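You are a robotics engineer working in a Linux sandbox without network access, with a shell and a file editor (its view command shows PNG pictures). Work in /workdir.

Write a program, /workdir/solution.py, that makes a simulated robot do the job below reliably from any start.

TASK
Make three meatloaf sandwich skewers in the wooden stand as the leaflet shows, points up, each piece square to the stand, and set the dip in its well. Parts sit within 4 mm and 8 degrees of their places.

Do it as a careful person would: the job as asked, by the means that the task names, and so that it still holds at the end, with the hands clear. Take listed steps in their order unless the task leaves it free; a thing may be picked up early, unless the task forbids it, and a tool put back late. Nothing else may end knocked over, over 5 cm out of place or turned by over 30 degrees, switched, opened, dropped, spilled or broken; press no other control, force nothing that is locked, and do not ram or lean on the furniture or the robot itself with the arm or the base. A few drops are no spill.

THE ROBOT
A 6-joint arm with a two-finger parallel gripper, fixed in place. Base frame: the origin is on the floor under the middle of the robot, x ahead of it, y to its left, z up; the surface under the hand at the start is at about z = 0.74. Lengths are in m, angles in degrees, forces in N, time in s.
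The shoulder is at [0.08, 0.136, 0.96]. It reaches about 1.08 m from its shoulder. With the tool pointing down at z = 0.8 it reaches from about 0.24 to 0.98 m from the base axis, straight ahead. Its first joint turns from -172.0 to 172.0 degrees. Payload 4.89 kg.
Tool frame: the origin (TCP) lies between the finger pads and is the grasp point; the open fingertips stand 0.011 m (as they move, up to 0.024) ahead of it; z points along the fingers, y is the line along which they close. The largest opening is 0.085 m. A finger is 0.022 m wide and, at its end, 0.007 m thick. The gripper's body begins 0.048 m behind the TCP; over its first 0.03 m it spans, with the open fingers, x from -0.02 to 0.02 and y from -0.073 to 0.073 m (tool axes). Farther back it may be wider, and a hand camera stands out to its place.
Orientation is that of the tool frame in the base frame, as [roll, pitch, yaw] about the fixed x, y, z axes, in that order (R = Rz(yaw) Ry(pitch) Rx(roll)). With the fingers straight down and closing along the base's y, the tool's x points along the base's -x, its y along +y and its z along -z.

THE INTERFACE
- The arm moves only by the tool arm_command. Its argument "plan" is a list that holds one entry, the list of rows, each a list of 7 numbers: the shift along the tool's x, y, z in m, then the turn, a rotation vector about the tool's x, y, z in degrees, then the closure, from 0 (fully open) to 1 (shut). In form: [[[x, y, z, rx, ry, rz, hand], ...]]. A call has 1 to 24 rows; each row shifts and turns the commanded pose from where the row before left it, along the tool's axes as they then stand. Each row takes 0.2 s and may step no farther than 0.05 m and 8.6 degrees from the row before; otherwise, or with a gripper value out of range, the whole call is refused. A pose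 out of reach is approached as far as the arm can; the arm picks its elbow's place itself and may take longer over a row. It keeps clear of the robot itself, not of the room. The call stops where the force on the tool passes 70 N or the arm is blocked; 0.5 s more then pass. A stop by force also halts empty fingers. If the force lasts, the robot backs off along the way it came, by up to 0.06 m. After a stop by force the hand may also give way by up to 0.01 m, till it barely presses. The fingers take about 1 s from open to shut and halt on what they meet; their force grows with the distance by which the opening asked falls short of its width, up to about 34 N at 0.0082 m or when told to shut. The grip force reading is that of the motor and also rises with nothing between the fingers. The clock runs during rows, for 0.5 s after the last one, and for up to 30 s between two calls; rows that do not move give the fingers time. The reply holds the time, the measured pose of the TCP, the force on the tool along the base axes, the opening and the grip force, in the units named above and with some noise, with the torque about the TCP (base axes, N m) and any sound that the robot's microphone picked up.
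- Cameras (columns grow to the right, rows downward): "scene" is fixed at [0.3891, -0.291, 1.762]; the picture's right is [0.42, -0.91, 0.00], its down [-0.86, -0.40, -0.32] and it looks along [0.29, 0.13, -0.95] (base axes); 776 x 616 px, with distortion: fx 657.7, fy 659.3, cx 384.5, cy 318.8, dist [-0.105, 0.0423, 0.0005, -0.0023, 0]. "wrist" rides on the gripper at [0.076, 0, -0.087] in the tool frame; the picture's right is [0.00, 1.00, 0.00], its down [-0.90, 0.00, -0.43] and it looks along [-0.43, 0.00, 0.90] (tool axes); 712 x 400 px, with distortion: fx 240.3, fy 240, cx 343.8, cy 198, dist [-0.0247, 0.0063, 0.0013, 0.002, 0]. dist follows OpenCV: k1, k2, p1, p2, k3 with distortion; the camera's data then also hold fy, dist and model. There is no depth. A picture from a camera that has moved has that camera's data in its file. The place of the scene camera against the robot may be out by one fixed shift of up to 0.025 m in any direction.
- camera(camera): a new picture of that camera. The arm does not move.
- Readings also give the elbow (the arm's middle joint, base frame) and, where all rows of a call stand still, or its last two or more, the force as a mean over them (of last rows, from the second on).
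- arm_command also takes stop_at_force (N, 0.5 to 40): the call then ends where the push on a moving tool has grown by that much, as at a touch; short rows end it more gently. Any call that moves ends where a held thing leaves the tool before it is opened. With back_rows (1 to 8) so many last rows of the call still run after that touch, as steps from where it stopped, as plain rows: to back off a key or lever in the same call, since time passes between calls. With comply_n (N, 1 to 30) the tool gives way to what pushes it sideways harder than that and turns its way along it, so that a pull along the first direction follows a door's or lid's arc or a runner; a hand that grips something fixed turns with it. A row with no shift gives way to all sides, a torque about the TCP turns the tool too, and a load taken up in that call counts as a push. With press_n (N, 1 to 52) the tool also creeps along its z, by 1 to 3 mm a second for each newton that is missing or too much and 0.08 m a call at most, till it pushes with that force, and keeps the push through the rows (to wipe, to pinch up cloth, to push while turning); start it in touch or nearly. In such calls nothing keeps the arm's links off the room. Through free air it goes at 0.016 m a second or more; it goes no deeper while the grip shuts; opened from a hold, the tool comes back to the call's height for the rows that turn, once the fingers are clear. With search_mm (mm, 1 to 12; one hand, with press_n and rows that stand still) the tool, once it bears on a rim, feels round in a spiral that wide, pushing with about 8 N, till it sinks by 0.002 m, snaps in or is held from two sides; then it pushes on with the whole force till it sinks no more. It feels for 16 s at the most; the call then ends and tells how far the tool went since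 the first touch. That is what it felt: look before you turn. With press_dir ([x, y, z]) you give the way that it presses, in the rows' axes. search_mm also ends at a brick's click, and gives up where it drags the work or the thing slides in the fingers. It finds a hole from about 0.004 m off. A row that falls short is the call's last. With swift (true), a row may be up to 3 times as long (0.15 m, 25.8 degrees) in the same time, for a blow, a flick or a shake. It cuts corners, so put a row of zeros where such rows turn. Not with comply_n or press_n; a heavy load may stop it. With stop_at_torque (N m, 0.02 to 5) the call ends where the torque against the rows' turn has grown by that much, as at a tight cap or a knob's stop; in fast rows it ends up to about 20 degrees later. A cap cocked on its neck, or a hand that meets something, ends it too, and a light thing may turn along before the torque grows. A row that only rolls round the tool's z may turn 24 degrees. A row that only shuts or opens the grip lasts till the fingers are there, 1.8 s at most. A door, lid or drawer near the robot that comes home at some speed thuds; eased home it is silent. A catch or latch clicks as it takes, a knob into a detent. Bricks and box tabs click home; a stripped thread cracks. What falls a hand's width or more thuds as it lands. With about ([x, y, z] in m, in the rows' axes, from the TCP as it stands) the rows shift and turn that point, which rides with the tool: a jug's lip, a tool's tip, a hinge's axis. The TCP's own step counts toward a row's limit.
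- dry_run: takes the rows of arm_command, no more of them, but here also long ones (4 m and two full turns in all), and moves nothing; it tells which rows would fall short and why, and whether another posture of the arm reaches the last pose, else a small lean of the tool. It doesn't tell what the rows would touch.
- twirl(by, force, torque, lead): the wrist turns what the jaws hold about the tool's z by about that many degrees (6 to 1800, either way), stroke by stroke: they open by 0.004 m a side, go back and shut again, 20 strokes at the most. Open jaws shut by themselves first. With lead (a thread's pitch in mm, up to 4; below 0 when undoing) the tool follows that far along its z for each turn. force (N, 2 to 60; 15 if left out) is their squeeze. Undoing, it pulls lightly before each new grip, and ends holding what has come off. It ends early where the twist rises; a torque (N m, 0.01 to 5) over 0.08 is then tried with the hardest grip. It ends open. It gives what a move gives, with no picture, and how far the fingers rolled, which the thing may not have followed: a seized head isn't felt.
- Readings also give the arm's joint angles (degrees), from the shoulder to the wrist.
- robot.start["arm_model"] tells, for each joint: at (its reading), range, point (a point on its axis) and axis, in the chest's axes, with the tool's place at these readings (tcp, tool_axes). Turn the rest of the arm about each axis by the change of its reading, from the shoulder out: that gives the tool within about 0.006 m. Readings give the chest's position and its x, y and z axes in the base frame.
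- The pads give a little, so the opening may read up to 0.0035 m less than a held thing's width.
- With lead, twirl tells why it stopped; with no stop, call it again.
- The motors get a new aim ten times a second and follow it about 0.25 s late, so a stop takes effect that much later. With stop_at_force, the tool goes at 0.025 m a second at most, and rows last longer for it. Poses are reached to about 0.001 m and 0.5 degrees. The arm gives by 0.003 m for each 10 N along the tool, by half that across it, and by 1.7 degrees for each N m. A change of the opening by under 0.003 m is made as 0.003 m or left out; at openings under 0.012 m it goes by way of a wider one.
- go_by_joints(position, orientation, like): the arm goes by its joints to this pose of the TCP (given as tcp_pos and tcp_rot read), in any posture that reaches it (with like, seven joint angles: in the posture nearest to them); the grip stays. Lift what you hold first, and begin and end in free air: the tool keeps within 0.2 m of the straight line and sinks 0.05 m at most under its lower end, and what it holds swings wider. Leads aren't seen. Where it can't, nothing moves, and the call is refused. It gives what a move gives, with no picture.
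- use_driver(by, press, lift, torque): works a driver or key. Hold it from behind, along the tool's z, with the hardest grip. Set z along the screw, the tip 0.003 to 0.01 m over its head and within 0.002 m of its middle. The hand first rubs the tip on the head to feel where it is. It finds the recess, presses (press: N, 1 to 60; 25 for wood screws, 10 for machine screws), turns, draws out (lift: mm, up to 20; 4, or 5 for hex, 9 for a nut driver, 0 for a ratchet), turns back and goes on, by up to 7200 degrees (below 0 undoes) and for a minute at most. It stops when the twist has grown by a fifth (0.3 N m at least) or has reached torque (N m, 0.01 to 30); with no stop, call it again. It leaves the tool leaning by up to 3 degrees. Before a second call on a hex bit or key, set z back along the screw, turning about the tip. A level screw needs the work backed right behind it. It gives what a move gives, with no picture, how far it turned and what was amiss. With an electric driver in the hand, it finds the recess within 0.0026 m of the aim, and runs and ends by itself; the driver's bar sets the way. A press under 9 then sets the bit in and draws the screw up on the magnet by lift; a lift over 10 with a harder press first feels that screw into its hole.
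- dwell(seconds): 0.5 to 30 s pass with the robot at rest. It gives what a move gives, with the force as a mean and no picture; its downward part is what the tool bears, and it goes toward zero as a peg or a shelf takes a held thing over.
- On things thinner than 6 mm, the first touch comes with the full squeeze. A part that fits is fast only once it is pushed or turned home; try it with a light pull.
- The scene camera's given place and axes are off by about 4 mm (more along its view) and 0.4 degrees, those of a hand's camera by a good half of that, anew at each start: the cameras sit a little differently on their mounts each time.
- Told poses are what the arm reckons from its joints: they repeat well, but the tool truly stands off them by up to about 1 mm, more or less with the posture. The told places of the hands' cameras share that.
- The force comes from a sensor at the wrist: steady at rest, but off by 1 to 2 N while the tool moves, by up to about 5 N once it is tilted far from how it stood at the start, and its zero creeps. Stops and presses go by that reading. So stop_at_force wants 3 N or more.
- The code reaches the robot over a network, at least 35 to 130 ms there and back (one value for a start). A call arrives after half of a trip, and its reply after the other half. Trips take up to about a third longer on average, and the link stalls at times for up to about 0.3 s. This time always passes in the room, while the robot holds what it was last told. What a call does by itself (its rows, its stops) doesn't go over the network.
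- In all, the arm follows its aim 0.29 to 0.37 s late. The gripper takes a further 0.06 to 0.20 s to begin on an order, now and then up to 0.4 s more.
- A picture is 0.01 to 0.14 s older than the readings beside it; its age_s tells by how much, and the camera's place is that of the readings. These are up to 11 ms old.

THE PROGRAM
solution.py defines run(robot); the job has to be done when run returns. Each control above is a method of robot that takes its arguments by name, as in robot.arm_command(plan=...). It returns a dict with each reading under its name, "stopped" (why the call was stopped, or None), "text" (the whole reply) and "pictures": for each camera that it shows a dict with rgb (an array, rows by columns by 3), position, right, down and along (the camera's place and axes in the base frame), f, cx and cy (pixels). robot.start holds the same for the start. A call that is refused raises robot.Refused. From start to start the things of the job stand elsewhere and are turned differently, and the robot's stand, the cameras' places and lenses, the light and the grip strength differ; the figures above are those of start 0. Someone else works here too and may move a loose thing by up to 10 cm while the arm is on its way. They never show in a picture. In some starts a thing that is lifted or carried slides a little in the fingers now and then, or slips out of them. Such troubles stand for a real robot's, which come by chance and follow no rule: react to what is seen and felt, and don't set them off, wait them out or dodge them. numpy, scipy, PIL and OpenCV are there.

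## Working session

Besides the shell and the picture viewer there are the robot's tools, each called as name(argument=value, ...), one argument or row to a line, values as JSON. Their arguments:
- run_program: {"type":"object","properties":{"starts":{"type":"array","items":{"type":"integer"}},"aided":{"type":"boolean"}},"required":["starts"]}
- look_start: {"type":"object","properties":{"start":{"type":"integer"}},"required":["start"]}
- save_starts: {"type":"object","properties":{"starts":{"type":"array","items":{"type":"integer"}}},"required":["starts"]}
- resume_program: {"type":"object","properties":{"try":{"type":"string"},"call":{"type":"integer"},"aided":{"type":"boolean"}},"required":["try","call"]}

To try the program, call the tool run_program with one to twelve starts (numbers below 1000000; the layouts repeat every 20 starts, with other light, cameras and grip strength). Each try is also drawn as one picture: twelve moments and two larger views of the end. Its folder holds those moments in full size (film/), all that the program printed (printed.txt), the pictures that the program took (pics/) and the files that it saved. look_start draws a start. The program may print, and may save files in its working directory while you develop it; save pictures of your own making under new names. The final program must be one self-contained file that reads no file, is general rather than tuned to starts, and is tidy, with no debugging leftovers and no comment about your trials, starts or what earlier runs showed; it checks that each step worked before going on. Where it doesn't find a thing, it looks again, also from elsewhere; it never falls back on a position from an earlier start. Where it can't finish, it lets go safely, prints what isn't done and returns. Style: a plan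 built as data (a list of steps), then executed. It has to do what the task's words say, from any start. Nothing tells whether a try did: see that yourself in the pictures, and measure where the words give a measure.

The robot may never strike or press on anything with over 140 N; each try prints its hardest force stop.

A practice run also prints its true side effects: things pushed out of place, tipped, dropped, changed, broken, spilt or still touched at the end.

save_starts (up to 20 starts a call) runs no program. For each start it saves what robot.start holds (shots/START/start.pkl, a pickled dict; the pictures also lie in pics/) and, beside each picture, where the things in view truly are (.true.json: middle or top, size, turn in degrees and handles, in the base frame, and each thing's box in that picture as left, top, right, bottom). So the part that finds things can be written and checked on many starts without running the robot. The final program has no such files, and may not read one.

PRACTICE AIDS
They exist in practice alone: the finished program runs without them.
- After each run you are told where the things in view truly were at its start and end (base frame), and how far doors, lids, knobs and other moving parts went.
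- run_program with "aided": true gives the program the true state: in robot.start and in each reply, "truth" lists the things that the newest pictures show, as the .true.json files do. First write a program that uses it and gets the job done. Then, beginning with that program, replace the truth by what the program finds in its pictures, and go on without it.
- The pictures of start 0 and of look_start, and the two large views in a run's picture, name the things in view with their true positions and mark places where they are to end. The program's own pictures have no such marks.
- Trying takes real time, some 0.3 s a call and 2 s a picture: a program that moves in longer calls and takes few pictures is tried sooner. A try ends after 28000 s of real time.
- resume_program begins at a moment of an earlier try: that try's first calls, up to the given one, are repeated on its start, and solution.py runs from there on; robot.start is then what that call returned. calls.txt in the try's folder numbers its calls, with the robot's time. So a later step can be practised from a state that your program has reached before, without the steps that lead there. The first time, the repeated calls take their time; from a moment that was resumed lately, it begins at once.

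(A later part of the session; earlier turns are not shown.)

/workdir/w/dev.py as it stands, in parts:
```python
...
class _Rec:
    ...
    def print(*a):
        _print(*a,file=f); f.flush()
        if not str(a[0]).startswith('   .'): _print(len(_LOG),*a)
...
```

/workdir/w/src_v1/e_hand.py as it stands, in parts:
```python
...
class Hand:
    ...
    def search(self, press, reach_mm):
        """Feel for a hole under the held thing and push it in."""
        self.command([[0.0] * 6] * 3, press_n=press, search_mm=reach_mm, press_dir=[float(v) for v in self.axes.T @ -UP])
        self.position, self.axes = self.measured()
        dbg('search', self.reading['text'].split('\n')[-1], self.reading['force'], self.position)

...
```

```bash
cd /workdir && sed -n 1,430p src/f_job.py
```

```text
# --------------------------------------------------------------------------- the work

LOOKOUTS = ((0.54, -0.12, 1.12), (0.54, 0.20, 1.12), (0.50, -0.42, 1.12), (0.36, -0.10, 1.15), (0.68, -0.10, 1.12))
LOOK_HEIGHT = 0.130                 # of the TCP over the stand: a held piece clears the skewers
SURVEY_HEIGHT = 0.280
SURVEYS = (                         # TCP places from the middle of the stand; later sets fill the gaps
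    [(-0.06, y) for y in (0.33, 0.11, -0.11, -0.33)] + [(0.10, y) for y in (-0.33, -0.11, 0.11, 0.33)],
    [(0.02, y) for y in (0.44, 0.22, 0.0, -0.22, -0.44)] + [(-0.16, y) for y in (-0.44, -0.22, 0.0, 0.22, 0.44)],
    [(0.18, y) for y in (0.55, 0.36, 0.18, 0.0, -0.18, -0.36, -0.55)] + [(-0.10, y) for y in (-0.55, 0.55)])
CALIBRATION_POSES = (               # x, y, z from the middle hole; yaw, pitch
    (0.00, 0.00, 0.125, 0, 0), (0.01, 0.00, 0.075, 0, 0), (0.00, 0.00, 0.125, 0, -25), (0.04, 0.00, 0.125, 0, 25),
    (0.01, 0.06, 0.125, 45, 0), (0.02, 0.06, 0.125, 90, 0), (0.01, -0.06, 0.125, -45, 0), (0.02, -0.06, 0.125, -90, 0))
ROUND_SKEWER = ((-0.06, -0.085), (-0.065, 0.0), (-0.06, 0.085))    # camera places from what is looked at
BESIDE = ((-0.07, -0.09), (-0.07, 0.09))
FURTHER = ((-0.02, -0.11), (-0.12, 0.0), (-0.02, 0.11))
ALL_ROUND = ((-0.02, -0.11), (0.07, -0.03), (-0.01, 0.0), (-0.11, 0.03), (-0.02, 0.11))
STRAY_SEARCH = ((0.05, 0.03), (-0.10, 0.03), (0.02, 0.24), (0.02, -0.20))
ROUND_STRAY = ((0.035, -0.05), (-0.035, -0.05), (-0.035, 0.05), (0.035, 0.05))     # along it and across it
LANE = 0.095                        # from the middle of the stand, where things are carried along it
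TOUCH = 3.5
CREEP = 0.0012                      # row length where a touch would dent something
SKEWER_GRIP = 0.032                 # below its point
SKEWER_OPENING = 0.018
RACK_SLOTS = (1, 0, -1)
PROBES = sorted(((0.0011 * along, 0.001 * across) for along in range(-4, 5) for across in (0, -1, 1)),
                key=lambda probe: np.hypot(probe[0], 1.8 * probe[1]))    # along the pads and across them
GRASP_PITCHES = (0, *(sign * pitch for pitch in (12, 20, 28, 36, 44, 52, 65, 90) for sign in (-1, 1)))
SIDE_SHIFTS = (0.0, -0.004, 0.004, -0.008, 0.008)
EDGE_SHIFTS = sorted(0.001 * np.arange(-7, 8), key=abs)     # across a piece that stands on its edge
SQUARE_ENOUGH = 6.0


@dataclass
class Grasp:
    position: np.ndarray
    axes: np.ndarray
    opening: float
    merit: float
    back: np.ndarray        # the way from there to where the fingers are well clear of the thing


def is_handy(thing):
    """Whether the arm reaches a thing in a way by which it can be put in its place, without reaching over it."""
    pitches = (-45, 45) if thing.kind is SKEWER else (0,)
    turns = [thing.axes @ pointing_down(spin, pitch) for spin in (0, 180) for pitch in pitches]
    return any(axes[2, 2] < -0.6 and axes[0, 2] > -0.1 and in_reach(thing.middle + UP * 0.05, axes) for axes in turns)


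class Cell:
    """What is known of the table, and the actions that the plan is made of."""

    def __init__(self, robot):
        self.hand = Hand(robot, self.obstacles)
        self.stand = self.board = self.rack = self.clutter = self.cast = None
        self.things = []                                # the loose ones
        self.unfound = 0                                # how many the last full search did not find
        self.twist = 0                                  # turn of the jaws on round things, new for each try
        self.racked = RACK_SLOTS                        # slots of the rack that hold a skewer
        self.shafts = {}                                # skewers in the stand, by place
        self.stacks = [[] for _ in STAND_HOLES]         # the pieces on each, as last seen
        self.shaken = False                             # whether the hand has been among the stacks since then

    # ---- room to move

    def stack_top(self, place):
        return stand_holes(self.stand)[place] + UP * sum(piece.kind.height for piece in self.stacks[place])

    @property
    def stacked(self):
        return [piece for stack in self.stacks for piece in stack]

    @property
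    def point_z(self):
        return self.stand.top[2] - STAND_HOLE_DEPTH + SKEWER.height

    def obstacles(self):
        rod = np.array([0.012, 0.012, SKEWER.height])
        points = [self.rack.point(y=slot * RACK_PITCH, z=SKEWER.height - RACK_SIZE[2]) for slot in self.racked]
        points += [at_height(self.stack_top(place), self.point_z) for place in self.shafts]
        rods = [Block(point, np.eye(3), rod, True) for point in points]
        return [self.stand, self.rack, *self.things, *self.stacked, *rods]

    def room(self, points, position, axes, blocks):
        """The least gap between the blocks and points that ride with the tool, or the wrist."""
        points = position + points @ axes.T
        joints, _ = wrist_joints(position, axes)
        gaps = [self.clutter.distance(points).min() + 0.002, self.clutter.distance(joints).min() - WRIST_RADIUS]
        for block in blocks:
            reach = np.linalg.norm(block.size) / 2
            if flat_distance(block.middle, position) < reach + 0.25:
                near = points[points[:, 2] < block.top[2] + reach * np.sin(np.radians(block.tilt)) + 0.02]
                gaps += [block.distance(near).min(initial=1.0), block.distance(joints).min() - WRIST_RADIUS]
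        return min(gaps)

    def ground_gap(self, points, position, axes):
        points = position + points @ axes.T
        return min(self.board.distance(points).min(), points[:, 2].min() - self.clutter.table_z)

    def cross(self, position, axes):
        """Go to a pose, or to over it, clear of everything but as low as possible, so that nothing has far to fall.

        Gives how far the load has slid on the way.
        """
        hand = self.hand
        points, blocks = hand.outline(), self.obstacles()
        tallest = max([0.006, *(thing.kind.height for thing in self.things), *(kind.width for kind in self.missing())])
        poses = route((hand.position, hand.axes), (at_height(position, hand.position[2]), axes), 0.012)
        hangs = -min((points @ tool_axes[2]).min() for _, tool_axes in poses)
        level = max(hand.position[2], self.board.top[2] + tallest + 0.006 + hangs)
        levels = []
        for spot, tool_axes in poses:
            while level < self.point_z + 0.14 and self.room(points, at_height(spot, level), tool_axes, blocks) < 0.01:
                level += 0.01
            levels.append(level)
        legs = [(position, axes, max(level, position[2]))]
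        last_low = max(0, levels.count(levels[0]) - 3)
        climbs_late = legs[0][2] > levels[0] + 0.02 and flat_distance(poses[last_low][0], hand.position) > 0.04
        if hand.load is not None and climbs_late:
            legs.insert(0, (*poses[last_low], levels[0]))
        slid = 0.0
        for spot, tool_axes, level in legs:
            if level + slid > hand.position[2] + 0.002:
                hand.shift(UP * (level + slid - hand.position[2]), step=0.045)
            slid += hand.carry(drawn_in(at_height(spot, level + slid), tool_axes), tool_axes)
        return slid

    def travel(self, position, axes):
        position = position + UP * self.cross(position, axes)
        if np.linalg.norm(position - self.hand.position) > 0.001:
            self.hand.carry(position, axes)

    def come_alongside(self, point, axes):
        """Bring the load beside a point of the stand, without carrying it over the work that is done."""
        hand = self.hand
        x, y, _ = self.stand.local(hand.to_base(hand.load).top)
        lane, goal = np.copysign(LANE, x), self.stand.local(point)[1]
        corner = np.clip(y, -STAND_SIZE[1] / 2 - 0.03, STAND_SIZE[1] / 2 + 0.03)
        for along in (corner, goal) if abs(x) < LANE - 0.01 and abs(corner - goal) > 0.04 else (goal,):
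            position, tool_axes = hand.pose_for(self.stand.point(lane, along), axes)
            self.cross(at_height(position, hand.position[2]), tool_axes)

    # ---- looking

    def view_from(self, spot, target):
        """A picture of a target with the camera as near to a spot as there is room for and the hand not in the way."""
        points, blocks = self.hand.outline(), self.obstacles()
        best = None
        for yaw in self.stand.yaw + np.arange(-120, 121, 30):
            axes = pointing_down(yaw)
            for rise in np.arange(0.0, 0.16, 0.02):
                position = drawn_in(spot + UP * rise - axes @ CAMERA, axes)
                if self.room(points, position, axes, blocks) > 0.012:
                    break
            if in_reach(position, axes):
                camera = position + axes @ CAMERA
                sight = axes.T @ (target - camera)
                ahead = np.degrees(np.arctan2(-sight[0], sight[2]))
                cost = np.linalg.norm(camera - spot) + 0.01 * max(0, ahead - 24, -4 - ahead) + 0.0004 * abs(yaw)
                if best is None or cost < best[0]:
                    best = cost, position, axes
        if best is None:
            raise Trouble("a place to look from is out of reach")
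        self.travel(*best[1:])
        return self.hand.look_past_load()

    def views_of(self, target, offsets, height=LOOK_HEIGHT):
        """Pictures of a target from camera places given as offsets in the stand's axes."""
        height += self.stand.top[2] - CAMERA[2]
        spots = [at_height(target + self.stand.axes[:, :2] @ offset, height) for offset in offsets]
        if flat_distance(spots[-1], self.hand.position) < flat_distance(spots[0], self.hand.position):
            spots.reverse()
        return [self.view_from(spot, target) for spot in spots]

    def take_stock(self, views, covered=lambda point: True):
        """Replace what is known of the loose things, where the views cover them, by what they show."""
        def wanted(point):
            solids, core = (self.stand, *self.stacked), point - UP * 0.005 + circle(0.018, 12)
            return (covered(point) and self.board.beside(point) < BOARD_MARGIN
                    and (point[2] < self.board.top[2] + 0.05 or self.stand.beside(point) < 0.02)
                    and all(flat_distance(point, self.stack_top(place)) > 0.008 for place in self.shafts)
                    and all(block.distance(point) > 0.005 for block in (self.board, *solids))
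                    and all(block.distance(core).min() > -0.002 for block in solids))

        self.things = [thing for thing in self.things if not covered(thing.top)]
        self.things += find_foods(views, self.board, self.stand, self.cast, wanted, self.missing())
        foods = [thing for thing in self.things if thing.kind is not DIP]
        pot = find_pot(views, self.board, foods + self.stacked)
        if pot is not None and covered(pot.top):
            self.things = foods + [pot]

    def inspect(self, thing):
        """Look closely at a thing and at what lies round it, from more sides if it does not show at once."""
        def covered(point):
            showing = [view for view in views if view.sees(point + circle(0.016, 8)).all()
                       and flat_distance(view.position, point) < 1.05 * (view.position[2] - point[2])]
            return len(showing) > 1

        views = []
        facing = 0.15 * self.stand.axes[:, :2].T @ thing.axes[:, 2]
        for offsets in (BESIDE, FURTHER):
            views += self.views_of(thing.top, offsets + facing)
            self.take_stock(views, covered)
            found = [other for other in self.things
                     if other.kind is thing.kind and flat_distance(other.top, thing.top) < 0.11]
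            if found and thing not in found and np.linalg.norm(views[0].position - views[-1].position) > 0.1:
                break
        return [other for other in found if other is not thing]

    def survey_views(self, places):
        hand, axes = self.hand, pointing_down(self.stand.yaw)
        height = self.stand.top[2] + SURVEY_HEIGHT
        hand.move(drawn_in(at_height(hand.position, height), hand.axes))
        views = []
        for x, y in places:
            hand.move(drawn_in(self.stand.point(x, y, SURVEY_HEIGHT), axes), axes)
            views.append(hand.look_past_load())
        return views

    def missing(self):
        """The kinds of the parts that are not accounted for."""
        known = [thing.kind for thing in (*self.things, *self.stacked, self.hand.load) if thing is not None]
        return [kind for kind in (*FOODS, DIP) for _ in range(kind.count - known.count(kind))]

    def look_everywhere(self, views=()):
        """Go over the table, from ever more places, until every part is accounted for."""
        views = list(views)
        for places in SURVEYS[1 if views else 0:]:
            views += self.survey_views(places)
            self.take_stock(views)
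            dbg('look_everywhere', len(self.things), [kind.name for kind in self.missing()])
            self.unfound = len(self.missing())
            if not self.unfound:
                return

    def backdrop_of(self, views):
        known = [block for block in self.obstacles() if block is not self.stand and block is not self.rack]
        return Backdrop(views, self.stand, self.board, known)

    def search_upended(self, kind, likely=()):
        """Look for a piece that shows no hole because it stands on its edge; gives it in a list, if there is one."""
        if kind not in FOODS or kind not in self.missing():
            return []
        bases = [self.board, self.stand, *(stack[-1] for stack in self.stacks if stack)]
        places = [*likely, *upright_places(self.backdrop_of(self.survey_views(SURVEYS[0])), bases)[:4]]
        best, found = 0.33, []
        for place in places:
            if best < 0.44:
                piece, support = self.inspect_upended(kind, place)
                if support > best:
                    best, found = support, [piece]
        self.things += found
        return found

    def inspect_upended(self, kind, place):
        views = self.views_of(place, ALL_ROUND)
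        backdrop = self.backdrop_of(views)
        near = [piece for piece in self.stacked if piece.beside(place) < 0.05]
        for view in views:
            view.screens = near
        fit, support = fit_upended(views, backdrop, kind, place, [self.board, self.stand, *near])
        dbg('upended', self.stand.local(fit.middle) * 1000, round(fit.tilt), round(support, 2))
        return fit, support

    def is_stand_moved(self, stand):
        return np.linalg.norm(stand_holes(stand) - stand_holes(self.stand), axis=1).max() > 0.0015

    def shows_stand(self, views):
        """Whether views show the stand in its known place."""
        stand = fit_stand(views, self.stand, 0.002)
        return stand is not None and not self.is_stand_moved(stand)

    def refind_stand(self):
        """Find the stand anew; if it has been moved, so have the pieces on it."""
        rough = find_stand(*self.survey_views([(0.0, 0.0)]))
        if rough is not None:
            yaw = self.stand.yaw + wrap(rough.yaw - self.stand.yaw, 180)
            rough = Block(at_height(rough.top, self.stand.top[2]), turn("z", yaw), STAND_SIZE)
            stand = fit_stand(self.views_of(rough.top, FURTHER), rough, 0.009)
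            if stand is not None and self.is_stand_moved(stand):
                dbg('stand moved', self.stand.local(stand.top) * 1000, stand.yaw - self.stand.yaw)
                for piece in self.stacked:
                    piece.top = stand.point(*self.stand.local(piece.top))
                    piece.axes = stand.axes @ self.stand.axes.T @ piece.axes
                self.stand = stand

    def views_on_stand(self, spot, offsets):
        """Pictures of a spot given in the stand's axes, after making sure of where the stand is."""
        stand = self.stand
        views = self.views_of(stand.point(*spot), offsets)
        if not self.shows_stand(views):
            self.refind_stand()
        return views if self.stand is stand else self.views_of(self.stand.point(*spot), offsets)

    # ---- taking and leaving things

    def grasp_at(self, thing, axes, pitch, shift, blocks):
        """The best grasp of a thing with these tool axes, shifted sideways from its middle; None if there is none."""
        normal, width = thing.axes[:, 2], thing.kind.width
        corner = np.array([PAD_HALF_WIDTH * np.sign(normal @ axes[:, 0]) * -1, 0.0, fingertip(width)])
        anchor = corner * [min(1.0, abs(pitch) / 40), 0, 1]
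        sunk = -normal @ (axes @ (corner - anchor)) if pitch else 0.0
        down_face = np.cross(axes[:, 1], normal)
        full = min(0.014, 0.68 * thing.kind.height + 0.0005)
        edge_on = abs(pitch) > 60
        aside = shift * down_face
        if edge_on:
            across = shift + PAD_HALF_WIDTH + thing.kind.height / 2 - full
            aside = np.copysign(0.007, down_face @ axes[:, 2]) * down_face - across * normal
        back = normal * HOVER if thing.tilt < STEEP else -axes[:, 2] * 2 * HOVER
        if axes[2, 2] > (-0.7 if thing.tilt > STEEP or edge_on else 0.0):
            return None
        for overlap in np.arange(full, 0.0045, -0.001):
            position = thing.top - normal * (overlap - sunk) + aside - axes @ anchor
            if not in_reach(position, axes) or not in_reach(position + back, axes):
                return None
            if min(self.ground_gap(hand_points(width + more), position, axes) for more in (0, 0.012)) > 0.0018:
                break
        else:
            return None
        pinch = max(0.0, 0.001 - self.room(hand_points(width), position, axes, blocks)) if thing.tilt > STEEP else 0.0
        best = None
        for gap in (0.006, 0.004, 0.0025):
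            points = hand_points(width + 2 * gap)
            room = min(self.room(points, position + share * back, axes, blocks) for share in (0, 0.5))
            merit = (min(gap, room) - 0.6 * (full - overlap) - 3 * pinch
                     - 0.0001 * abs(pitch) - 0.2 * abs(shift) - 4e-6 * abs(heading(axes)))
            if room > 0.0005 and (best is None or merit > best.merit):
                best = Grasp(position, axes, width + 2 * gap, merit, back)
            if room > gap:
                break
        return best

    def best_grasp(self, thing):
        """The grasp that leaves the fingers most room; square on and centred where that is possible."""
        blocks = [block for block in self.obstacles() if block is not thing]
        spins = list(range(self.twist, 360, 36) if thing.is_round else range(0, 360, 90))
        if thing.is_round and thing.tilt > 5:
            level = np.degrees(np.arctan2(thing.axes[2, 1], thing.axes[2, 0]))      # with the jaws at equal height
            spins += [level, level + 180]
        best = None
        for pitch in GRASP_PITCHES:
            for shift in EDGE_SHIFTS if abs(pitch) > 60 else (0.0,) if thing.is_round else SIDE_SHIFTS:
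                if best is None or best.merit < 0.005 - 0.0001 * abs(pitch) - 0.2 * abs(shift):
                    for spin in spins:
                        grasp = self.grasp_at(thing, thing.axes @ pointing_down(spin, pitch), pitch, shift, blocks)
                        if grasp is not None and (best is None or grasp.merit > best.merit):
                            best = grasp
        return best

    def is_in_the_way(self, thing):
        """Whether a loose thing lies on the stand or against it, where it must not be built over."""
        return self.stand.beside(thing.middle) < 0.018 and thing.top[2] > self.stand.top[2] - 0.005

    def choose(self, kind):
        """The loose thing of this kind to take next, as seen from close by just now, and its grasp."""
        def first_of(things):
            pairs = [(thing, self.best_grasp(thing)) for thing in things if thing.kind is kind]
            return max(pairs, key=lambda pair: (self.is_in_the_way(pair[0]), pair[1].merit if pair[1] else -1),
                       default=(None, None))

        self.twist = (self.twist + 15) % 36
        if len(self.missing()) > self.unfound or all(thing.kind is not kind for thing in self.things):
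            self.look_everywhere()
        found = self.search_upended(kind)
        if not found:
            guess, _ = first_of(self.things)
            if guess is None:
                raise Trouble(f"no {kind.name} is to be seen")
            found = self.inspect(guess)
            if not found and (guess.tilt > 20 or self.is_in_the_way(guess)):
                found = self.search_upended(kind, [guess.middle])
        thing, grasp = first_of(found)
        if thing is None:
            raise Trouble(f"the {kind.name} is not where it was")
        if grasp is None:
            raise Trouble(f"the fingers cannot get at the {kind.name}")
        return thing, grasp

    def close_round(self, thing, grasp, hover):
        """Come down on a thing from a hover and take hold of it."""
        hand, kind = self.hand, thing.kind
        if not (hand.move(grasp.position + grasp.back / 2, step=0.005, force=TOUCH)
                and hand.move(grasp.position, step=CREEP, force=TOUCH)):
            hand.move(hover, step=0.012)
            raise Trouble(f"a finger met something at the {kind.name}")
        if not hand.close_on(kind):
            hand.set_opening(grasp.opening)
            hand.move(hover, step=0.012)
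            raise Trouble(f"the fingers did not close on the {kind.name}")
        hand.hold(thing)

    def take(self, thing, grasp):
        hand, kind = self.hand, thing.kind
        dbg('take', kind.name, thing.top, 'yaw %.1f tilt %.1f' % (thing.yaw, thing.tilt), 'heading %.1f' % heading(grasp.axes), 'lean %.1f' % np.degrees(np.arccos(min(1, -grasp.axes[:, 2] @ thing.axes[:, 2]))), 'open %.1f merit %.1f' % (grasp.opening * 1000, grasp.merit * 1000))
        hover = grasp.position + grasp.back
        hand.set_opening(grasp.opening)
        self.travel(hover, grasp.axes)
        if not (hand.is_hidden(thing) or lies_as_known(hand.look(), thing)):
            raise Trouble(f"the {kind.name} is not where it was")
        clears_stand = kind in FOODS and self.is_in_the_way(thing)
        self.shaken |= clears_stand
        self.close_round(thing, grasp, hover)
        if not hand.sees_load():
            hand.release(grasp.opening)
            hand.move(hover, step=0.012)
            raise Trouble(f"the {kind.name} is not between the fingers")
        self.things = [other for other in self.things if other is not thing]
        gripped_at = hand.load.top
        hand.move(hover, step=0.012)
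        hand.check_load()
        if not hand.feels_load and (hand.load.top - gripped_at) @ [1, 0, 1] > 0.0008:
            self.put_back(thing, grasp)
            raise Trouble(f"the hold on the {kind.name} is too weak to carry it")
        if clears_stand:
            raise Trouble(f"the {kind.name} had to be cleared off the stand first")

    def put_back(self, thing, grasp):
        """Let go of a thing that has just been lifted, with the fingertips close over the place where it lay."""
        hand, hover = self.hand, self.hand.position
        hand.load = None
        hand.move(grasp.position + unit(grasp.back) * 0.008, step=0.012)
        hand.set_opening(grasp.opening)
        self.things.append(thing)
        hand.move(hover, step=0.012)

    def lay_down(self):
        """Set the held thing on the nearest free part of the board, lying as flat as the hand allows."""
        hand, blocks = self.hand, self.obstacles()
        kind, points = hand.load.kind, hand.outline()
        rest = np.copysign(90.0, hand.slant) if kind is SKEWER else 0.0
```

```bash
cd /workdir && sed -n 431,841p src/f_job.py; cat src/g_plan.py
```

```text
        tilt = turn("y", hand.slant + np.clip(rest - hand.slant, -45, 45))
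        spots = plane_grid(self.board.top, (0.4, 0.4), 0.01).reshape(-1, 3)
        free = np.min([-self.board.beside(spots) + 0.015, *(block.beside(spots) for block in blocks)], axis=0)
        cost = np.linalg.norm(spots - hand.position, axis=1) + 15 * np.maximum(0, 0.06 - free)
        for spot in spots[np.argsort(cost)[:400]]:
            for yaw in sorted(range(-150, 151, 30), key=lambda yaw: abs(yaw - heading(hand.axes))):
                thing = Block.of(kind, np.zeros(3), turn("z", yaw) @ tilt)
                thing.top = spot - at_height(thing.middle, thing.surface()[:, 2].min())
                position, axes = hand.pose_for(thing.top, thing.axes)
                if (in_reach(position + UP * 0.08, axes) and is_handy(thing)
                        and self.room(points, position, axes, blocks) > 0.008):
                    return self.lay_as(thing)
        raise Trouble(f"there is no room to put the {kind.name} down")

    def lay_as(self, thing):
        hand = self.hand
        dbg('lay_as', thing.kind.name, thing.middle, thing.yaw, thing.tilt)
        position, axes = hand.pose_for(thing.top, thing.axes)
        self.travel(position + UP * HOVER, axes)
        if hand.move(position + UP * 0.014, step=0.004, force=TOUCH):
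            hand.move(position + UP * 0.0003, step=CREEP, force=TOUCH)
        hand.release(thing.kind.width + 0.010)
        self.things.append(thing)
        hand.shift(UP * 0.06)

    def fetch(self, kind):
        """Take a thing of this kind; one that can be reached only at too great a slant is first laid better."""
        for _ in range(3):
            if kind is SKEWER:
                self.take_skewer()
            else:
                self.take(*self.choose(kind))
            if abs(self.hand.slant) < kind.slant:
                return
            self.lay_down()
        raise Trouble(f"the {kind.name} cannot be taken straight enough")

    def roomiest(self, top, yaws):
        """Of the given turns for the held thing at a place, the one that leaves the hand most room."""
        blocks = [block for block in self.obstacles()
                  if block is not self.stand and flat_distance(block.top, top) > 0.01]

        def merit(axes):
            pose = self.hand.pose_for(top, axes)
            room = self.room(hand_points(self.hand.opening + 0.012), *pose, blocks)
            reached = in_reach(*pose) and in_reach(pose[0] + UP * 0.08, pose[1])
            return min(room, 0.015) - 1e-5 * abs(heading(pose[1]) - heading(self.hand.axes)) - (not reached)

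        return max((self.stand.axes @ turn("z", yaw) for yaw in yaws), key=merit)

    def bring_over(self, mouth, yaws=range(-180, 180, 15)):
        """Hold the load upright a little above a hole."""
        height = self.hand.load.size[2]
        axes = self.roomiest(mouth + UP * (height - 0.02), yaws)
        self.travel(*self.hand.pose_for(mouth + UP * (height + 0.018), axes))

    def sink(self, mouth, depth):
        """Lower the held thing into the hole under it; tells whether it went in.

        Where it lands on the rim it is lifted and set down a little aside, as rubbing would drag the stand.
        """
        hand = self.hand
        across = unit(at_height(hand.axes[:, 1], 0.0))

        def foot():
            held = hand.to_base(hand.load)
            return held.point(z=-held.size[2]) - mouth

        for along_pads, across_pads in PROBES:
            aim = along_pads * np.cross(across, UP) + across_pads * across + UP * 0.003
            for _ in range(3):
                if np.linalg.norm(aim - foot()) > 0.0004 and not hand.shift(aim - foot(), step=0.004, force=TOUCH):
                    hand.load.top = hand.load.top - hand.axes.T @ UP * foot()[2]       # it hangs lower than was noted
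                    hand.shift(UP * 0.003, step=0.004)
            start = foot() #DBG
            if hand.shift(-UP * (foot()[2] + 0.005), step=CREEP, force=TOUCH):
                hand.shift(-UP * (foot()[2] + depth - 0.0005), step=0.002, force=TOUCH)
            dbg('sunk', (along_pads, across_pads), start * 1000, foot() * 1000, hand.reading['force'])
            if foot()[2] < -0.35 * depth:
                return True
            hand.shift(UP * max(0.004, 0.003 - foot()[2]), step=0.004)
        hand.shift(UP * 0.015)
        return False

    def leave(self, opening):
        """Let go of a thing that stands in a hole and draw the hand off it."""
        self.hand.release(opening)
        self.hand.shift(UP * (SKEWER_GRIP + 0.04), step=0.015)

    # ---- step: find the stand and calibrate the camera on it

    def locate_stand(self):
        hand = self.hand
        hand.move(at_height(hand.position, max(hand.position[2], LOOKOUTS[0][2] - 0.04)))
        for lookout in LOOKOUTS:
            hand.move(lookout, pointing_down(0))
            rough = find_stand(hand.look())
            if rough is not None:
                hand.move(rough.point(z=LOOK_HEIGHT + 0.02), pointing_down(rough.yaw))
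                stand = orient_stand(hand.look(), rough)
                if stand is not None:
                    break
                hand.move(at_height(hand.position, lookout[2]))
        else:
            raise Trouble("the stand is not to be seen")
        views = []
        for x, y, z, yaw, pitch in CALIBRATION_POSES:
            pose = stand_holes(stand)[1] + rough.axes @ [x, y, z], pointing_down(rough.yaw + yaw, pitch)
            if in_reach(*pose):
                hand.move(*pose)
                views.append(hand.look())
        result = calibrate(views, stand)
        if result is None:
            raise Trouble("the holes of the stand do not show clearly")
        hand.mount, self.stand = result
        dbg('stand', self.stand.top, self.stand.yaw, hand.mount[:3] * 1000, np.degrees(hand.mount[3:]))

    def stand_is_known(self):
        return self.stand is not None

    # ---- step: map the board

    def map_board(self):
        views = []
        for places in SURVEYS:
            views += self.survey_views(places)
            self.board = find_board(views, self.stand)
            self.rack = self.board and find_rack(views, self.stand, self.board)
            if self.rack is not None:
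                break
        else:
            raise Trouble("the board with the rack of skewers is not to be seen")
        self.cast = colour_cast(views, self.board)
        self.take_stock(views)
        dbg('stock', len(self.things), [kind.name for kind in self.missing()], self.cast, self.stand.local(self.rack.top))
        if self.missing():
            self.look_everywhere(views)
        self.clutter = Clutter(views, self.board, self.things)

    def board_is_mapped(self):
        return self.clutter is not None

    # ---- step: stand a skewer in the stand

    def take_skewer(self):
        """Take the next skewer from the rack, or from wherever it has got to."""
        slot, *self.racked = RACK_SLOTS[len(self.shafts):]
        pivot = self.rack.point(y=slot * RACK_PITCH, z=-RACK_SIZE[2] / 2)
        views = self.views_of(pivot + UP * 0.05, ROUND_SKEWER)
        if not self.shows_stand(views):
            self.refind_stand()
        shoulder = self.board.top[2] + SKEWER.height - SKEWER_POINT
        shaft = fit_shaft(views, pivot, self.rack.top[2] + 0.006, shoulder, 0.004)
        if shaft is None or not self.take_from_rack(shaft):
            self.take_stray(self.search_stray())

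    def take_from_rack(self, shaft):
        """Draw a skewer out of the rack; tells whether the fingers got hold of it."""
        hand, axes = self.hand, pointing_down(self.rack.yaw)
        slope = axes[:2, 0] * (shaft.slope @ axes[:2, 0])      # the jaws take out the rest of the lean
        point = Shaft(shaft.pivot, slope).at(self.board.top[2] + SKEWER.height)
        skewer = Block.of(SKEWER, point, tipped((-slope[1], slope[0])))
        grip = skewer.point(z=-SKEWER_GRIP)
        hand.set_opening(SKEWER_OPENING)
        self.travel(grip + UP * (SKEWER_GRIP + 0.04), axes)
        if not (hand.move(grip, step=0.005, force=TOUCH) and hand.close_on(SKEWER)):
            self.leave(SKEWER_OPENING)
            return False
        hand.hold(skewer)
        hand.shift(UP * (RACK_SIZE[2] + 0.02), step=0.008)
        return True

    def views_past_blocks(self, *arguments):
        views = self.views_of(*arguments)
        for view in views:
            view.screens = self.stand, self.rack
        return views

    def search_stray(self):
        """Look for a skewer that is neither in its slot nor in its hole, and then at it from close by."""
        places = [thing.middle for thing in self.things if thing.kind is SKEWER]
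        self.things = [thing for thing in self.things if thing.kind is not SKEWER]
        self.hand.set_opening(FULL_OPENING)
        for place in places + [self.stand.point(x, y) for x, y in STRAY_SEARCH]:
            place, blocks = at_height(place, self.stand.top[2]), [self.board, *self.obstacles()]
            skewer = find_stray(self.views_past_blocks(place, BESIDE + FURTHER), place, blocks, self.clutter)
            if skewer is not None and skewer.axes[2, 2] < UPRIGHT:
                skewer = self.inspect_stray(skewer)
            if skewer is not None:
                self.things.append(skewer)
                return skewer
        raise Trouble("the skewer is not to be seen")

    def inspect_stray(self, guess):
        """A lying skewer as seen from close by; None if it does not show there."""
        offsets = [self.stand.axes[:, :2].T @ guess.axes @ [0.0, across, along] for along, across in ROUND_STRAY]
        self.things.append(guess)
        views = self.views_past_blocks(guess.middle, offsets, guess.middle[2] - self.stand.top[2] + 0.045)
        self.things.remove(guess)
        skewer, support = fit_stray(views, shaft_line(guess))
        dbg('stray', guess.middle, '->', skewer.middle, skewer.axes[:, 2], skewer.tilt, support)
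        axis = np.linspace(*shaft_line(skewer), 12)
        gap = min(self.ground_gap(axis, np.zeros(3), np.eye(3)), self.stand.distance(axis).min())
        skewer.top = skewer.top + UP * max(0.0, SKEWER.width / 2 - gap)        # its shadow makes it seem lower
        return skewer if support > 0.25 else None

    def stray_grasp(self, skewer):
        """A grasp by which a skewer can be stood up, or else one by which it can be laid elsewhere; or None."""
        blocks = [self.board, *(block for block in self.obstacles() if block is not skewer)]
        back = 0.06 * (skewer.axes[:, 2] if skewer.axes[2, 2] > UPRIGHT else UP)
        best = None
        for spin, pitch in product((0, 180), (0, 25, -25, 40, -40, 50, -50, 70, -70, 90, -90, 110, -110)):
            axes = skewer.axes @ pointing_down(spin, pitch)
            past = np.cross(axes[:, 1], skewer.axes[:, 2])
            past *= np.copysign(1.0, past @ axes[:, 2])
            side = np.copysign(PAD_HALF_WIDTH, past @ axes[:, 0]) * (abs(pitch) != 90)
            corner = axes @ [side, 0.0, fingertip(SKEWER.width)]
            stands_up = abs(pitch) < SKEWER.slant
            holds = np.arange(0.02, 0.065 if stands_up else 0.095, 0.01)
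            for below, depth, gap in product(holds, (0.008, 0.0025), (0.005, 0.0025)):
                merit = (0.02 * stands_up + 0.3 * depth + gap
                         - 0.03 * abs(below - 0.04) - 2e-5 * abs(pitch) - 4e-6 * abs(heading(axes)))
                position = skewer.point(z=-below) + depth * past - corner
                if (axes[2, 2] < -0.6 and (best is None or merit > best.merit)
                        and in_reach(position, axes) and in_reach(position + back, axes)):
                    points = hand_points(SKEWER.width + 2 * gap)
                    spread = [position + UP * 0.003 + aside * axes[:, 1] for aside in (-0.001, 0.001)]
                    if all(min(self.room(points, spot, axes, blocks), self.ground_gap(points, spot, axes)) > 0.001
                           for spot in spread):
                        best = Grasp(position, axes, SKEWER.width + 2 * gap, merit, back)
        return best

    def take_stray(self, skewer):
        """Come down astride a skewer until the fingertips feel what it lies on, and lift it."""
        hand, grasp = self.hand, self.stray_grasp(skewer)
        if grasp is None:
            raise Trouble("the fingers cannot get at the skewer")
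        dbg('take stray', grasp.position, heading(grasp.axes), np.degrees(np.arccos(min(1,-grasp.axes[:, 2] @ skewer.axes[:, 2]))), grasp.opening, grasp.merit)
        way = unit(grasp.back)
        hand.set_opening(grasp.opening)
        self.travel(grasp.position + grasp.back, grasp.axes)
        if not (hand.move(grasp.position + way * 0.008, step=0.005, force=TOUCH)
                and hand.move(grasp.position - way * 0.002, step=CREEP / 2, force=TOUCH)):
            hand.shift(way * 0.0007)
        dbg('down', (hand.measured()[0] - grasp.position) * 1000)
        if (hand.position - grasp.position) @ way > 0.005 or not hand.close_on(SKEWER):
            hand.set_opening(grasp.opening)
            hand.shift(grasp.back)
            raise Trouble("the fingers did not get hold of the skewer")
        hand.hold(skewer)
        self.things.remove(skewer)
        hand.shift(way * 0.04, step=0.006)

    def plant_skewer(self, place):
        self.fetch(SKEWER)
        hole = stand_holes(self.stand)[place]
        self.bring_over(hole)
        seen = centre_dot(self.hand.look(), hole, STAND_HOLE, reach=0.003)
        dbg('hole', None if seen is None else (seen - hole) * 1000)
        if not self.sink(hole if seen is None else seen, STAND_HOLE_DEPTH):
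            raise Trouble("the skewer did not go into its hole")
        self.leave(SKEWER_OPENING)

    def skewer_stands(self, place):
        """Look for the skewer in a hole of the stand and note how it leans."""
        for offsets in (ROUND_SKEWER, FURTHER):
            views = self.views_on_stand((0.0, STAND_HOLES[place], 0.055), offsets)
            pivot = self.stand.point(y=STAND_HOLES[place], z=-STAND_HOLE_DEPTH / 2)
            shaft = fit_shaft(views, pivot, self.stack_top(place)[2] + 0.005, self.point_z - SKEWER_POINT, 0.0012)
            if shaft is not None:
                self.shafts[place] = shaft
                return True
            if offsets is ROUND_SKEWER:
                self.refind_stand()
        return False

    # ---- step: thread a piece

    def pierce(self, place, axes):
        """Bring the held piece over a skewer's point and down until the point is through."""
        hand, height = self.hand, self.hand.load.size[2]
        point = self.shafts[place].at(self.point_z)
        self.come_alongside(point, axes)
        self.travel(*hand.pose_for(point + UP * (height + 0.016), axes))
        hand.check_load()
        hand.move(*hand.pose_for(point + UP * (height + 0.003), axes), step=0.006)
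        if not (hand.move(*hand.pose_for(point + UP * (height - 0.006), axes), step=CREEP, force=TOUCH)
                and hand.move(*hand.pose_for(point + UP * 0.001, axes), step=0.002, force=TOUCH)
                and hand.load_stays()):
            hand.shift(UP * (height + 0.015), step=0.004)
            raise Trouble("the piece did not go over the skewer's point")

    def thread(self, place, level):
        """Bring a stack one piece nearer to a level, unless its top piece has to be turned square first."""
        stack = self.stacks[place]
        if self.shaken and not any(map(self.is_in_the_way, self.things)):
            self.review_stacks()
        if stack and abs(self.askew(stack[-1])) >= SQUARE_ENOUGH:
            self.square_up(stack[-1])
        elif len(stack) <= level:
            self.add_piece(place, LAYERS[len(stack)][place])

    def review_stacks(self):
        """Look at the top of each stack and strike off the pieces that have come off their skewer."""
        for place, stack in enumerate(self.stacks):
            for level in reversed(range(len(stack))):
                if self.piece_is_on(place, level) or len(stack) > level:
                    break
        self.shaken = False

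    def add_piece(self, place, kind):
        hand = self.hand
        if not self.skewer_stands(place):
            raise Trouble("the skewer is not to be seen")
        self.fetch(kind)
        top = self.stack_top(place) + UP * kind.height
        axes = self.roomiest(top + UP * 0.01, (90, -90))
        self.pierce(place, axes)
        position, _ = hand.pose_for(top + UP * 0.0008, axes)
        position[2] = max(position[2], self.point_z - PALM + 0.002)
        hand.load = None                                    # the skewer keeps it from here on
        self.stacks[place].append(Block.of(kind, top, axes))
        if hand.move(position + UP * 0.004, step=0.004, force=TOUCH):
            hand.move(position, step=CREEP, force=TOUCH)
        dbg('release', (hand.measured()[0] - position) * 1000, hand.reading['force'])
        hand.set_opening(kind.width + 0.008)
        hand.shift(UP * (self.point_z + 0.035 - hand.position[2]), step=0.02)

    def askew(self, piece):
        return 0.0 if piece.is_round else wrap(piece.yaw - self.stand.yaw, 90)

    def square_up(self, piece):
        """Turn a piece on its skewer until it is square to the stand."""
        hand, askew = self.hand, self.askew(piece)
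        grasp = self.best_grasp(piece)
        if grasp is None:
            raise Trouble(f"the fingers cannot get at the {piece.kind.name} to turn it")
        hover = grasp.position + UP * (self.point_z + 0.01 - piece.top[2])
        hand.set_opening(grasp.opening)
        self.travel(hover, grasp.axes)
        self.close_round(piece, grasp, hover)
        position, axes = hand.pose_for(piece.top + UP * 0.001, turn("z", heading(hand.axes) - askew))
        hand.load = None
        hand.move(position, axes, step=0.002, force=TOUCH)
        hand.set_opening(grasp.opening)
        hand.shift(hover - grasp.position)

    def is_accounted_for(self, kind):
        """Whether all things of a kind are known to be somewhere, if need be after a search."""
        if kind in self.missing():
            self.look_everywhere()
        return kind not in self.missing()

    def piece_is_on(self, place, level):
        """Look for a piece at its level of a stack; tells whether it lies there, square to the stand."""
        stack, kind = self.stacks[place], LAYERS[level][place]
        if len(stack) < level or (len(stack) == level and self.is_accounted_for(kind)):
            return False
        spot = 0.0, STAND_HOLES[place], sum(piece.size[2] for piece in (*stack[:level], kind))
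        for offsets in (BESIDE, FURTHER):
            views = self.views_on_stand(spot, offsets)
            piece = fit_stacked(views, kind, self.stand.point(*spot), self.cast)
            if piece is not None:
                stack[level:] = [piece]
                return abs(self.askew(piece)) < SQUARE_ENOUGH
        if len(stack) > level:
            piece = stack.pop()
            if not self.is_accounted_for(kind):
                stack.append(piece)
        return False

    # ---- step: set the dip in its well

    def set_dip(self):
        self.fetch(DIP)
        well = self.stand.point(y=STAND_WELL)
        self.bring_over(well, (90, -90))
        self.hand.check_load()
        if not self.sink(well, WELL_DEPTH):
            raise Trouble("the pot did not go into the well")
        self.leave(DIP.width + 0.010)

    def dip_is_in(self):
        spot = 0.0, STAND_WELL, DIP.height - WELL_DEPTH
        for offsets in (ROUND_SKEWER, FURTHER):
            views = self.views_on_stand(spot, offsets)
            pot, support = fit_pot(views, self.stand.point(*spot))
            dbg('pot', (pot.top - self.stand.point(*spot)) * 1000, pot.tilt, support)
            if support > 0.35 and np.linalg.norm(pot.top - self.stand.point(*spot)) < 0.004 and pot.tilt < 6:
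                return True
            if offsets is ROUND_SKEWER:
                self.refind_stand()
        return False

    # ---- step: take the hand away

    def withdraw(self):
        self.travel(self.stand.point(x=-0.10, z=SURVEY_HEIGHT), pointing_down(self.stand.yaw))

    def let_go(self):
        """Set down what is still held, just where it is, and raise the hand."""
        hand = self.hand
        if hand.load is not None:
            hand.shift(UP * (TABLE_Z - hand.position[2]), step=0.003, force=TOUCH)
            hand.release(hand.opening + 0.014)
        hand.move(drawn_in(at_height(hand.position, LOOKOUTS[0][2]), hand.axes))

    def hand_is_clear(self):
        return self.hand.load is None and self.hand.measured()[0][2] > self.point_z + 0.1


# --------------------------------------------------------------------------- the plan

@dataclass
class Step:
    aim: str
    action: Callable
    check: Callable
    arguments: tuple = ()


PLAN = [
    Step("find the stand", Cell.locate_stand, Cell.stand_is_known),
    Step("find the rack and the parts", Cell.map_board, Cell.board_is_mapped),
    *(Step(f"stand skewer {place + 1} in its hole", Cell.plant_skewer, Cell.skewer_stands, (place,))
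      for place in range(3)),
    *(Step(f"thread {kind.name} on skewer {place + 1} as layer {level + 1}", Cell.thread, Cell.piece_is_on,
           (place, level))
      for level, layer in enumerate(LAYERS) for place, kind in enumerate(layer)),
    Step("set the dip in its well", Cell.set_dip, Cell.dip_is_in),
    *(Step(f"see that skewer {place + 1} is still complete", Cell.thread, Cell.piece_is_on, (place, len(LAYERS) - 1))
      for place in range(3)),
    Step("take the hand away", Cell.withdraw, Cell.hand_is_clear),
]
ATTEMPTS = 8


def attempt(aim, action, *arguments):
    """The action's result; if it meets trouble, say so and give None."""
    try:
        return action(*arguments)
    except (Trouble, ValueError, LookupError) as trouble:
        if not isinstance(trouble, Trouble): print(_tb.format_exc()) #DBG
        print(f"{aim}: {trouble}")


def carry_out(cell, step):
    """Try a step until its check passes."""
    for _ in range(ATTEMPTS):
        dbg('STEP', step.aim, cell.hand.reading['clock'])
        attempt(step.aim, step.action, cell, *step.arguments)
        for _ in range(ATTEMPTS):
            if cell.hand.load is not None:
                attempt("free the hand", cell.lay_down)
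        if attempt(step.aim, step.check, cell, *step.arguments):
            return True
    return False


def run(robot):
    cell = Cell(robot)
    for index, step in enumerate(PLAN):
        if not carry_out(cell, step):
            attempt("let go", cell.let_go)
            print("Not done:", "; ".join(later.aim for later in PLAN[index:]))
            return
    print("The three skewers and the dip are in the stand.")
```

```bash
cd /workdir && python3 - <<'E'
import glob,re,numpy as np
rows=[]
for f in sorted(glob.glob('runs/*/full.txt')):
    for l in open(f):
        if l.startswith('fit_stacked') or ' fit_stacked' in l[:30]:
            m=re.search(r'fit_stacked (\w+) \[([^\]]*)\] (\S+) (\S+) \[([^\]]*)\] (\S+)',l)
            if m:
                d=np.array(m.group(2).split(),float)
                rows.append((f.split('/')[1],m.group(1),np.hypot(d[0],d[1]),d[2],float(m.group(4)),float(m.group(6))))
print(len(rows))
for k in ('toast','meatloaf','cheese','tomato','cucumber'):
    r=[x for x in rows if x[1]==k and x[4]>0.3 and int(x[0][:3])>=15]
    a=np.array([x[2:5] for x in r])
    print(k,len(r),'dxy',np.percentile(a[:,0],[50,90,99,100]).round(1),'dz',np.percentile(a[:,1],[0,1,50,99,100]).round(1),'sup',np.percentile(a[:,2],[0,1,5,50]).round(2))
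for x in rows:
    if int(x[0][:3])>=15 and x[4]>0.3 and (x[2]>3 or x[4]<0.52): print(x[0],x[1],round(x[2],1),round(x[3],1),x[4],x[5])
E
```

```text
945
toast 412 dxy [0.9 2.1 5.4 6.4] dz [-2.5 -1.4 -0.4  0.7  2. ] sup [0.36 0.37 0.56 0.64]
meatloaf 203 dxy [1.1 4.2 5.  5.6] dz [-5.7 -1.8 -0.4  0.7  1.6] sup [0.4  0.41 0.55 0.61]
cheese 77 dxy [0.7 2.7 3.2 3.5] dz [-1.2 -1.2 -0.3  1.4  1.5] sup [0.38 0.39 0.4  0.72]
tomato 77 dxy [1.1 2.5 4.1 4.2] dz [-4.3 -4.   0.9  2.2  2.4] sup [0.33 0.33 0.38 0.65]
cucumber 62 dxy [0.6 1.2 3.3 4. ] dz [-1.6 -1.2 -0.3  1.4  2.3] sup [0.34 0.37 0.73 0.79]
015_start41 meatloaf 4.9 -0.6 0.61 0.02
015_start41 meatloaf 5.6 -1.4 0.41 0.24
015_start41 cheese 2.2 -0.1 0.41 0.59
015_start42 cheese 2.9 -0.3 0.4 0.61
015_start42 cheese 3.5 -1.1 0.6 0.62
015_start42 cheese 2.9 -0.3 0.39 0.61
015_start42 cheese 2.5 -1.1 0.39 0.61
015_start42 cheese 3.0 -0.3 0.39 0.61
015_start42 cheese 2.6 -0.3 0.38 0.61
015_start45 meatloaf 3.6 -0.5 0.6 0.01
015_start45 meatloaf 3.7 -0.9 0.61 0.02
015_start45 toast 5.7 -1.6 0.42 0.75
015_start46 meatloaf 4.9 0.0 0.41 0.18
015_start46 meatloaf 4.4 -1.4 0.46 0.2
015_start46 tomato 3.3 1.6 0.45 0.24
015_start46 toast 2.5 -0.9 0.4 0.72
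018_start49 meatloaf 3.9 -0.2 0.59 0.03
018_start49 meatloaf 4.1 -0.4 0.61 0.02
018_start49 meatloaf 3.4 -0.1 0.6 0.03
018_start52 meatloaf 4.5 -0.6 0.64 0.04
018_start58 meatloaf 3.4 0.4 0.61 0.02
019_start53 meatloaf 3.9 -0.5 0.59 0.05
019_start54 meatloaf 3.9 -0.4 0.56 0.0
022_start61 meatloaf 4.2 0.0 0.6 0.02
022_start61 meatloaf 3.7 0.3 0.57 0.01
024_start64 meatloaf 4.2 -0.4 0.58 0.02
024_start64 meatloaf 4.8 -1.5 0.59 0.01
024_start67 meatloaf 4.1 -0.2 0.62 0.0
024_start67 meatloaf 4.6 -0.8 0.62 0.02
024_start67 meatloaf 3.7 -0.4 0.6 0.02
024_start68 meatloaf 3.5 0.0 0.57 0.02
024_start69 meatloaf 4.1 -0.8 0.6 0.02
024_start69 meatloaf 4.1 0.3 0.62 0.01
024_start70 meatloaf 3.5 0.6 0.55 0.05
024_start70 meatloaf 3.8 0.6 0.56 0.04
024_start71 meatloaf 4.3 -0.3 0.6 0.02
024_start71 meatloaf 4.1 -0.3 0.61 0.03
024_start71 meatloaf 4.2 -0.7 0.59 0.01
024_start73 meatloaf 3.5 -0.4 0.58 0.04
024_start73 meatloaf 3.1 0.4 0.58 0.01
025_start78 meatloaf 3.5 0.1 0.6 0.02
025_start78 meatloaf 3.7 0.8 0.61 0.01
025_start78 meatloaf 4.1 -0.6 0.57 0.01
025_start78 cheese 3.0 -0.3 0.75 0.01
025_start79 meatloaf 4.2 -0.3 0.62 0.03
025_start79 meatloaf 4.6 -0.7 0.62 0.03
025_start80 meatloaf 4.5 -0.6 0.58 0.01
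025_start86 meatloaf 3.8 -0.4 0.55 0.0
026_start70 meatloaf 4.0 0.1 0.57 0.04
026_start70 meatloaf 4.0 -0.1 0.56 0.03
026_start70 meatloaf 3.8 0.0 0.57 0.02
026_start71 meatloaf 4.2 -0.2 0.6 0.03
026_start71 meatloaf 4.1 -0.5 0.63 0.03
026_start74 meatloaf 4.0 -0.4 0.58 0.02
026_start81 meatloaf 4.0 -0.7 0.61 0.02
029_start60 meatloaf 4.1 -0.0 0.59 0.02
029_start60 tomato 2.8 0.4 0.4 0.26
029_start60 tomato 3.5 -3.9 0.38 0.27
029_start60 tomato 1.2 -1.9 0.41 0.27
029_start60 tomato 3.9 -1.4 0.33 0.27
029_start60 tomato 1.4 -2.0 0.42 0.27
029_start60 tomato 4.2 -0.0 0.33 0.29
029_start60 tomato 1.3 -1.2 0.41 0.25
029_start60 tomato 3.5 -4.3 0.38 0.26
029_start65 toast 3.4 -1.4 0.5 0.2
029_start65 toast 1.1 -0.8 0.43 0.22
029_start67 meatloaf 5.0 1.6 0.51 0.02
029_start67 meatloaf 3.9 -1.2 0.45 0.02
029_start67 meatloaf 4.2 0.0 0.4 0.24
029_start68 meatloaf 5.1 -0.0 0.57 0.01
029_start68 tomato 1.7 -1.1 0.45 0.26
029_start68 tomato 4.1 -0.2 0.35 0.27
029_start68 tomato 1.3 -1.4 0.45 0.27
029_start68 tomato 4.0 -0.3 0.37 0.26
029_start68 cheese 3.2 1.5 0.59 0.01
030_start65 meatloaf 4.2 0.0 0.64 0.04
030_start67 meatloaf 4.4 -0.1 0.63 0.02
030_start67 meatloaf 4.2 -0.0 0.62 0.01
030_start67 meatloaf 3.8 0.4 0.59 0.02
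030_start68 meatloaf 4.6 -0.0 0.57 0.01
030_start68 cucumber 2.9 2.3 0.39 0.4
030_start68 cucumber 4.0 -1.6 0.34 0.38
030_start71 meatloaf 4.2 -0.6 0.61 0.03
030_start71 meatloaf 3.9 0.7 0.59 0.03
030_start71 toast 5.2 -0.7 0.42 0.74
030_start71 toast 4.6 0.0 0.41 0.72
030_start71 toast 5.7 0.6 0.37 0.02
030_start71 toast 5.4 0.4 0.36 0.02
030_start71 toast 6.4 1.2 0.36 0.04
030_start71 toast 3.7 0.8 0.36 0.05
030_start71 toast 5.4 1.0 0.37 0.02
030_start71 toast 6.2 2.0 0.37 0.03
031_start60 toast 4.7 -1.2 0.48 0.09
031_start60 toast 5.2 0.0 0.48 0.11
031_start60 toast 4.9 -1.0 0.58 0.02
031_start60 toast 4.9 -0.8 0.62 0.0
031_start60 toast 4.7 -2.1 0.5 0.09
031_start68 meatloaf 4.9 -0.5 0.55 0.01
031_start71 meatloaf 5.0 -0.6 0.51 0.02
031_start71 meatloaf 3.6 0.6 0.57 0.03
```

```bash
cd /workdir && grep -n "fit_stacked toast\|STEP.*toast\|STEP see\|STEP set" runs/031_start60/full.txt | cut -c1-150 | tail -32
```

```text
58:   . 173 STEP thread toast on skewer 1 as layer 1 198.8
70:   . 213 fit_stacked toast [-0.4125  0.1687 -0.3188] -0.046875 0.61 [250.9014 191.4062 111.3271] 0.01
79:   . 258 STEP thread toast on skewer 2 as layer 1 310.0
87:   . 285 STEP thread toast on skewer 2 as layer 1 355.8
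89:   . 290 fit_stacked toast [-0.6    -0.2062 -0.3188] -0.09375 0.61 [251.9688 193.2583 114.1812] 0.01
101:   . 330 fit_stacked toast [ 0.825 -0.525 -0.75 ] -0.5625 0.62 [232.7051 178.0625 103.4121] 0.02
102:   . 330 STEP thread toast on skewer 3 as layer 1 415.7
115:   . 372 fit_stacked toast [-0.1313  0.3375 -0.6   ] -0.9375 0.63 [201.2178 150.3652  84.8394] 0.02
136:   . 448 fit_stacked toast [-0.6    0.    -0.225] 0.375 0.6 [240.7598 183.8594 108.2197] 0.01
138:   . 452 fit_stacked toast [ 1.2375  1.7625 -0.675 ] 0.9375 0.62 [221.8906 169.9395  98.127 ] 0.02
140:   . 456 fit_stacked toast [ 0.1313 -1.95   -0.375 ] 1.453125 0.61 [215.8838 161.5156  91.9365] 0.01
249:   . 770 STEP thread toast on skewer 1 as layer 4 1009.6
261:   . 809 fit_stacked toast [-0.0375 -0.4219 -0.9469] -0.09375 0.66 [244.0469 187.7266 110.4141] 0.01
272:   . 898 fit_stacked toast [-4.6313 -0.6938 -1.2188] -6.0 0.48 [246.4956 193.4824 102.9688] 0.09
273:   . 898 STEP thread toast on skewer 2 as layer 4 1197.3
277:   . 916 fit_stacked toast [-5.175 -0.525  0.   ] -2.4375 0.48 [245.7148 194.2402 101.0254] 0.11
278:   . 916 STEP thread toast on skewer 3 as layer 4 1226.3
290:   . 955 fit_stacked toast [ 0.7687  0.225  -0.5438] -0.140625 0.66 [212.4175 161.3828  92.2671] 0.02
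291:   . 955 STEP set the dip in its well 1277.2
305:   . 985 STEP see that skewer 1 is still complete 1323.9
307:   . 989 fit_stacked toast [-3.5438  3.3187 -1.0125] 10.5 0.58 [216.1172 164.9727  95.2139] 0.02
308:   . 989 STEP see that skewer 1 is still complete 1329.1
311:   . 1004 fit_stacked toast [-3.5156  3.4594 -0.8156] 0.9140625 0.62 [222.6484 167.1172  97.4487] 0.0
312:   . 1004 STEP see that skewer 2 is still complete 1355.2
314:   . 1008 fit_stacked toast [-4.05 -2.4  -2.1 ] -0.75 0.5 [231.896  179.6006  93.7227] 0.09
315:   . 1008 STEP see that skewer 3 is still complete 1359.3
317:   . 1012 fit_stacked toast [ 0.45  0.15 -0.15] -0.75 0.66 [233.2773 175.9365 100.8833] 0.01
```

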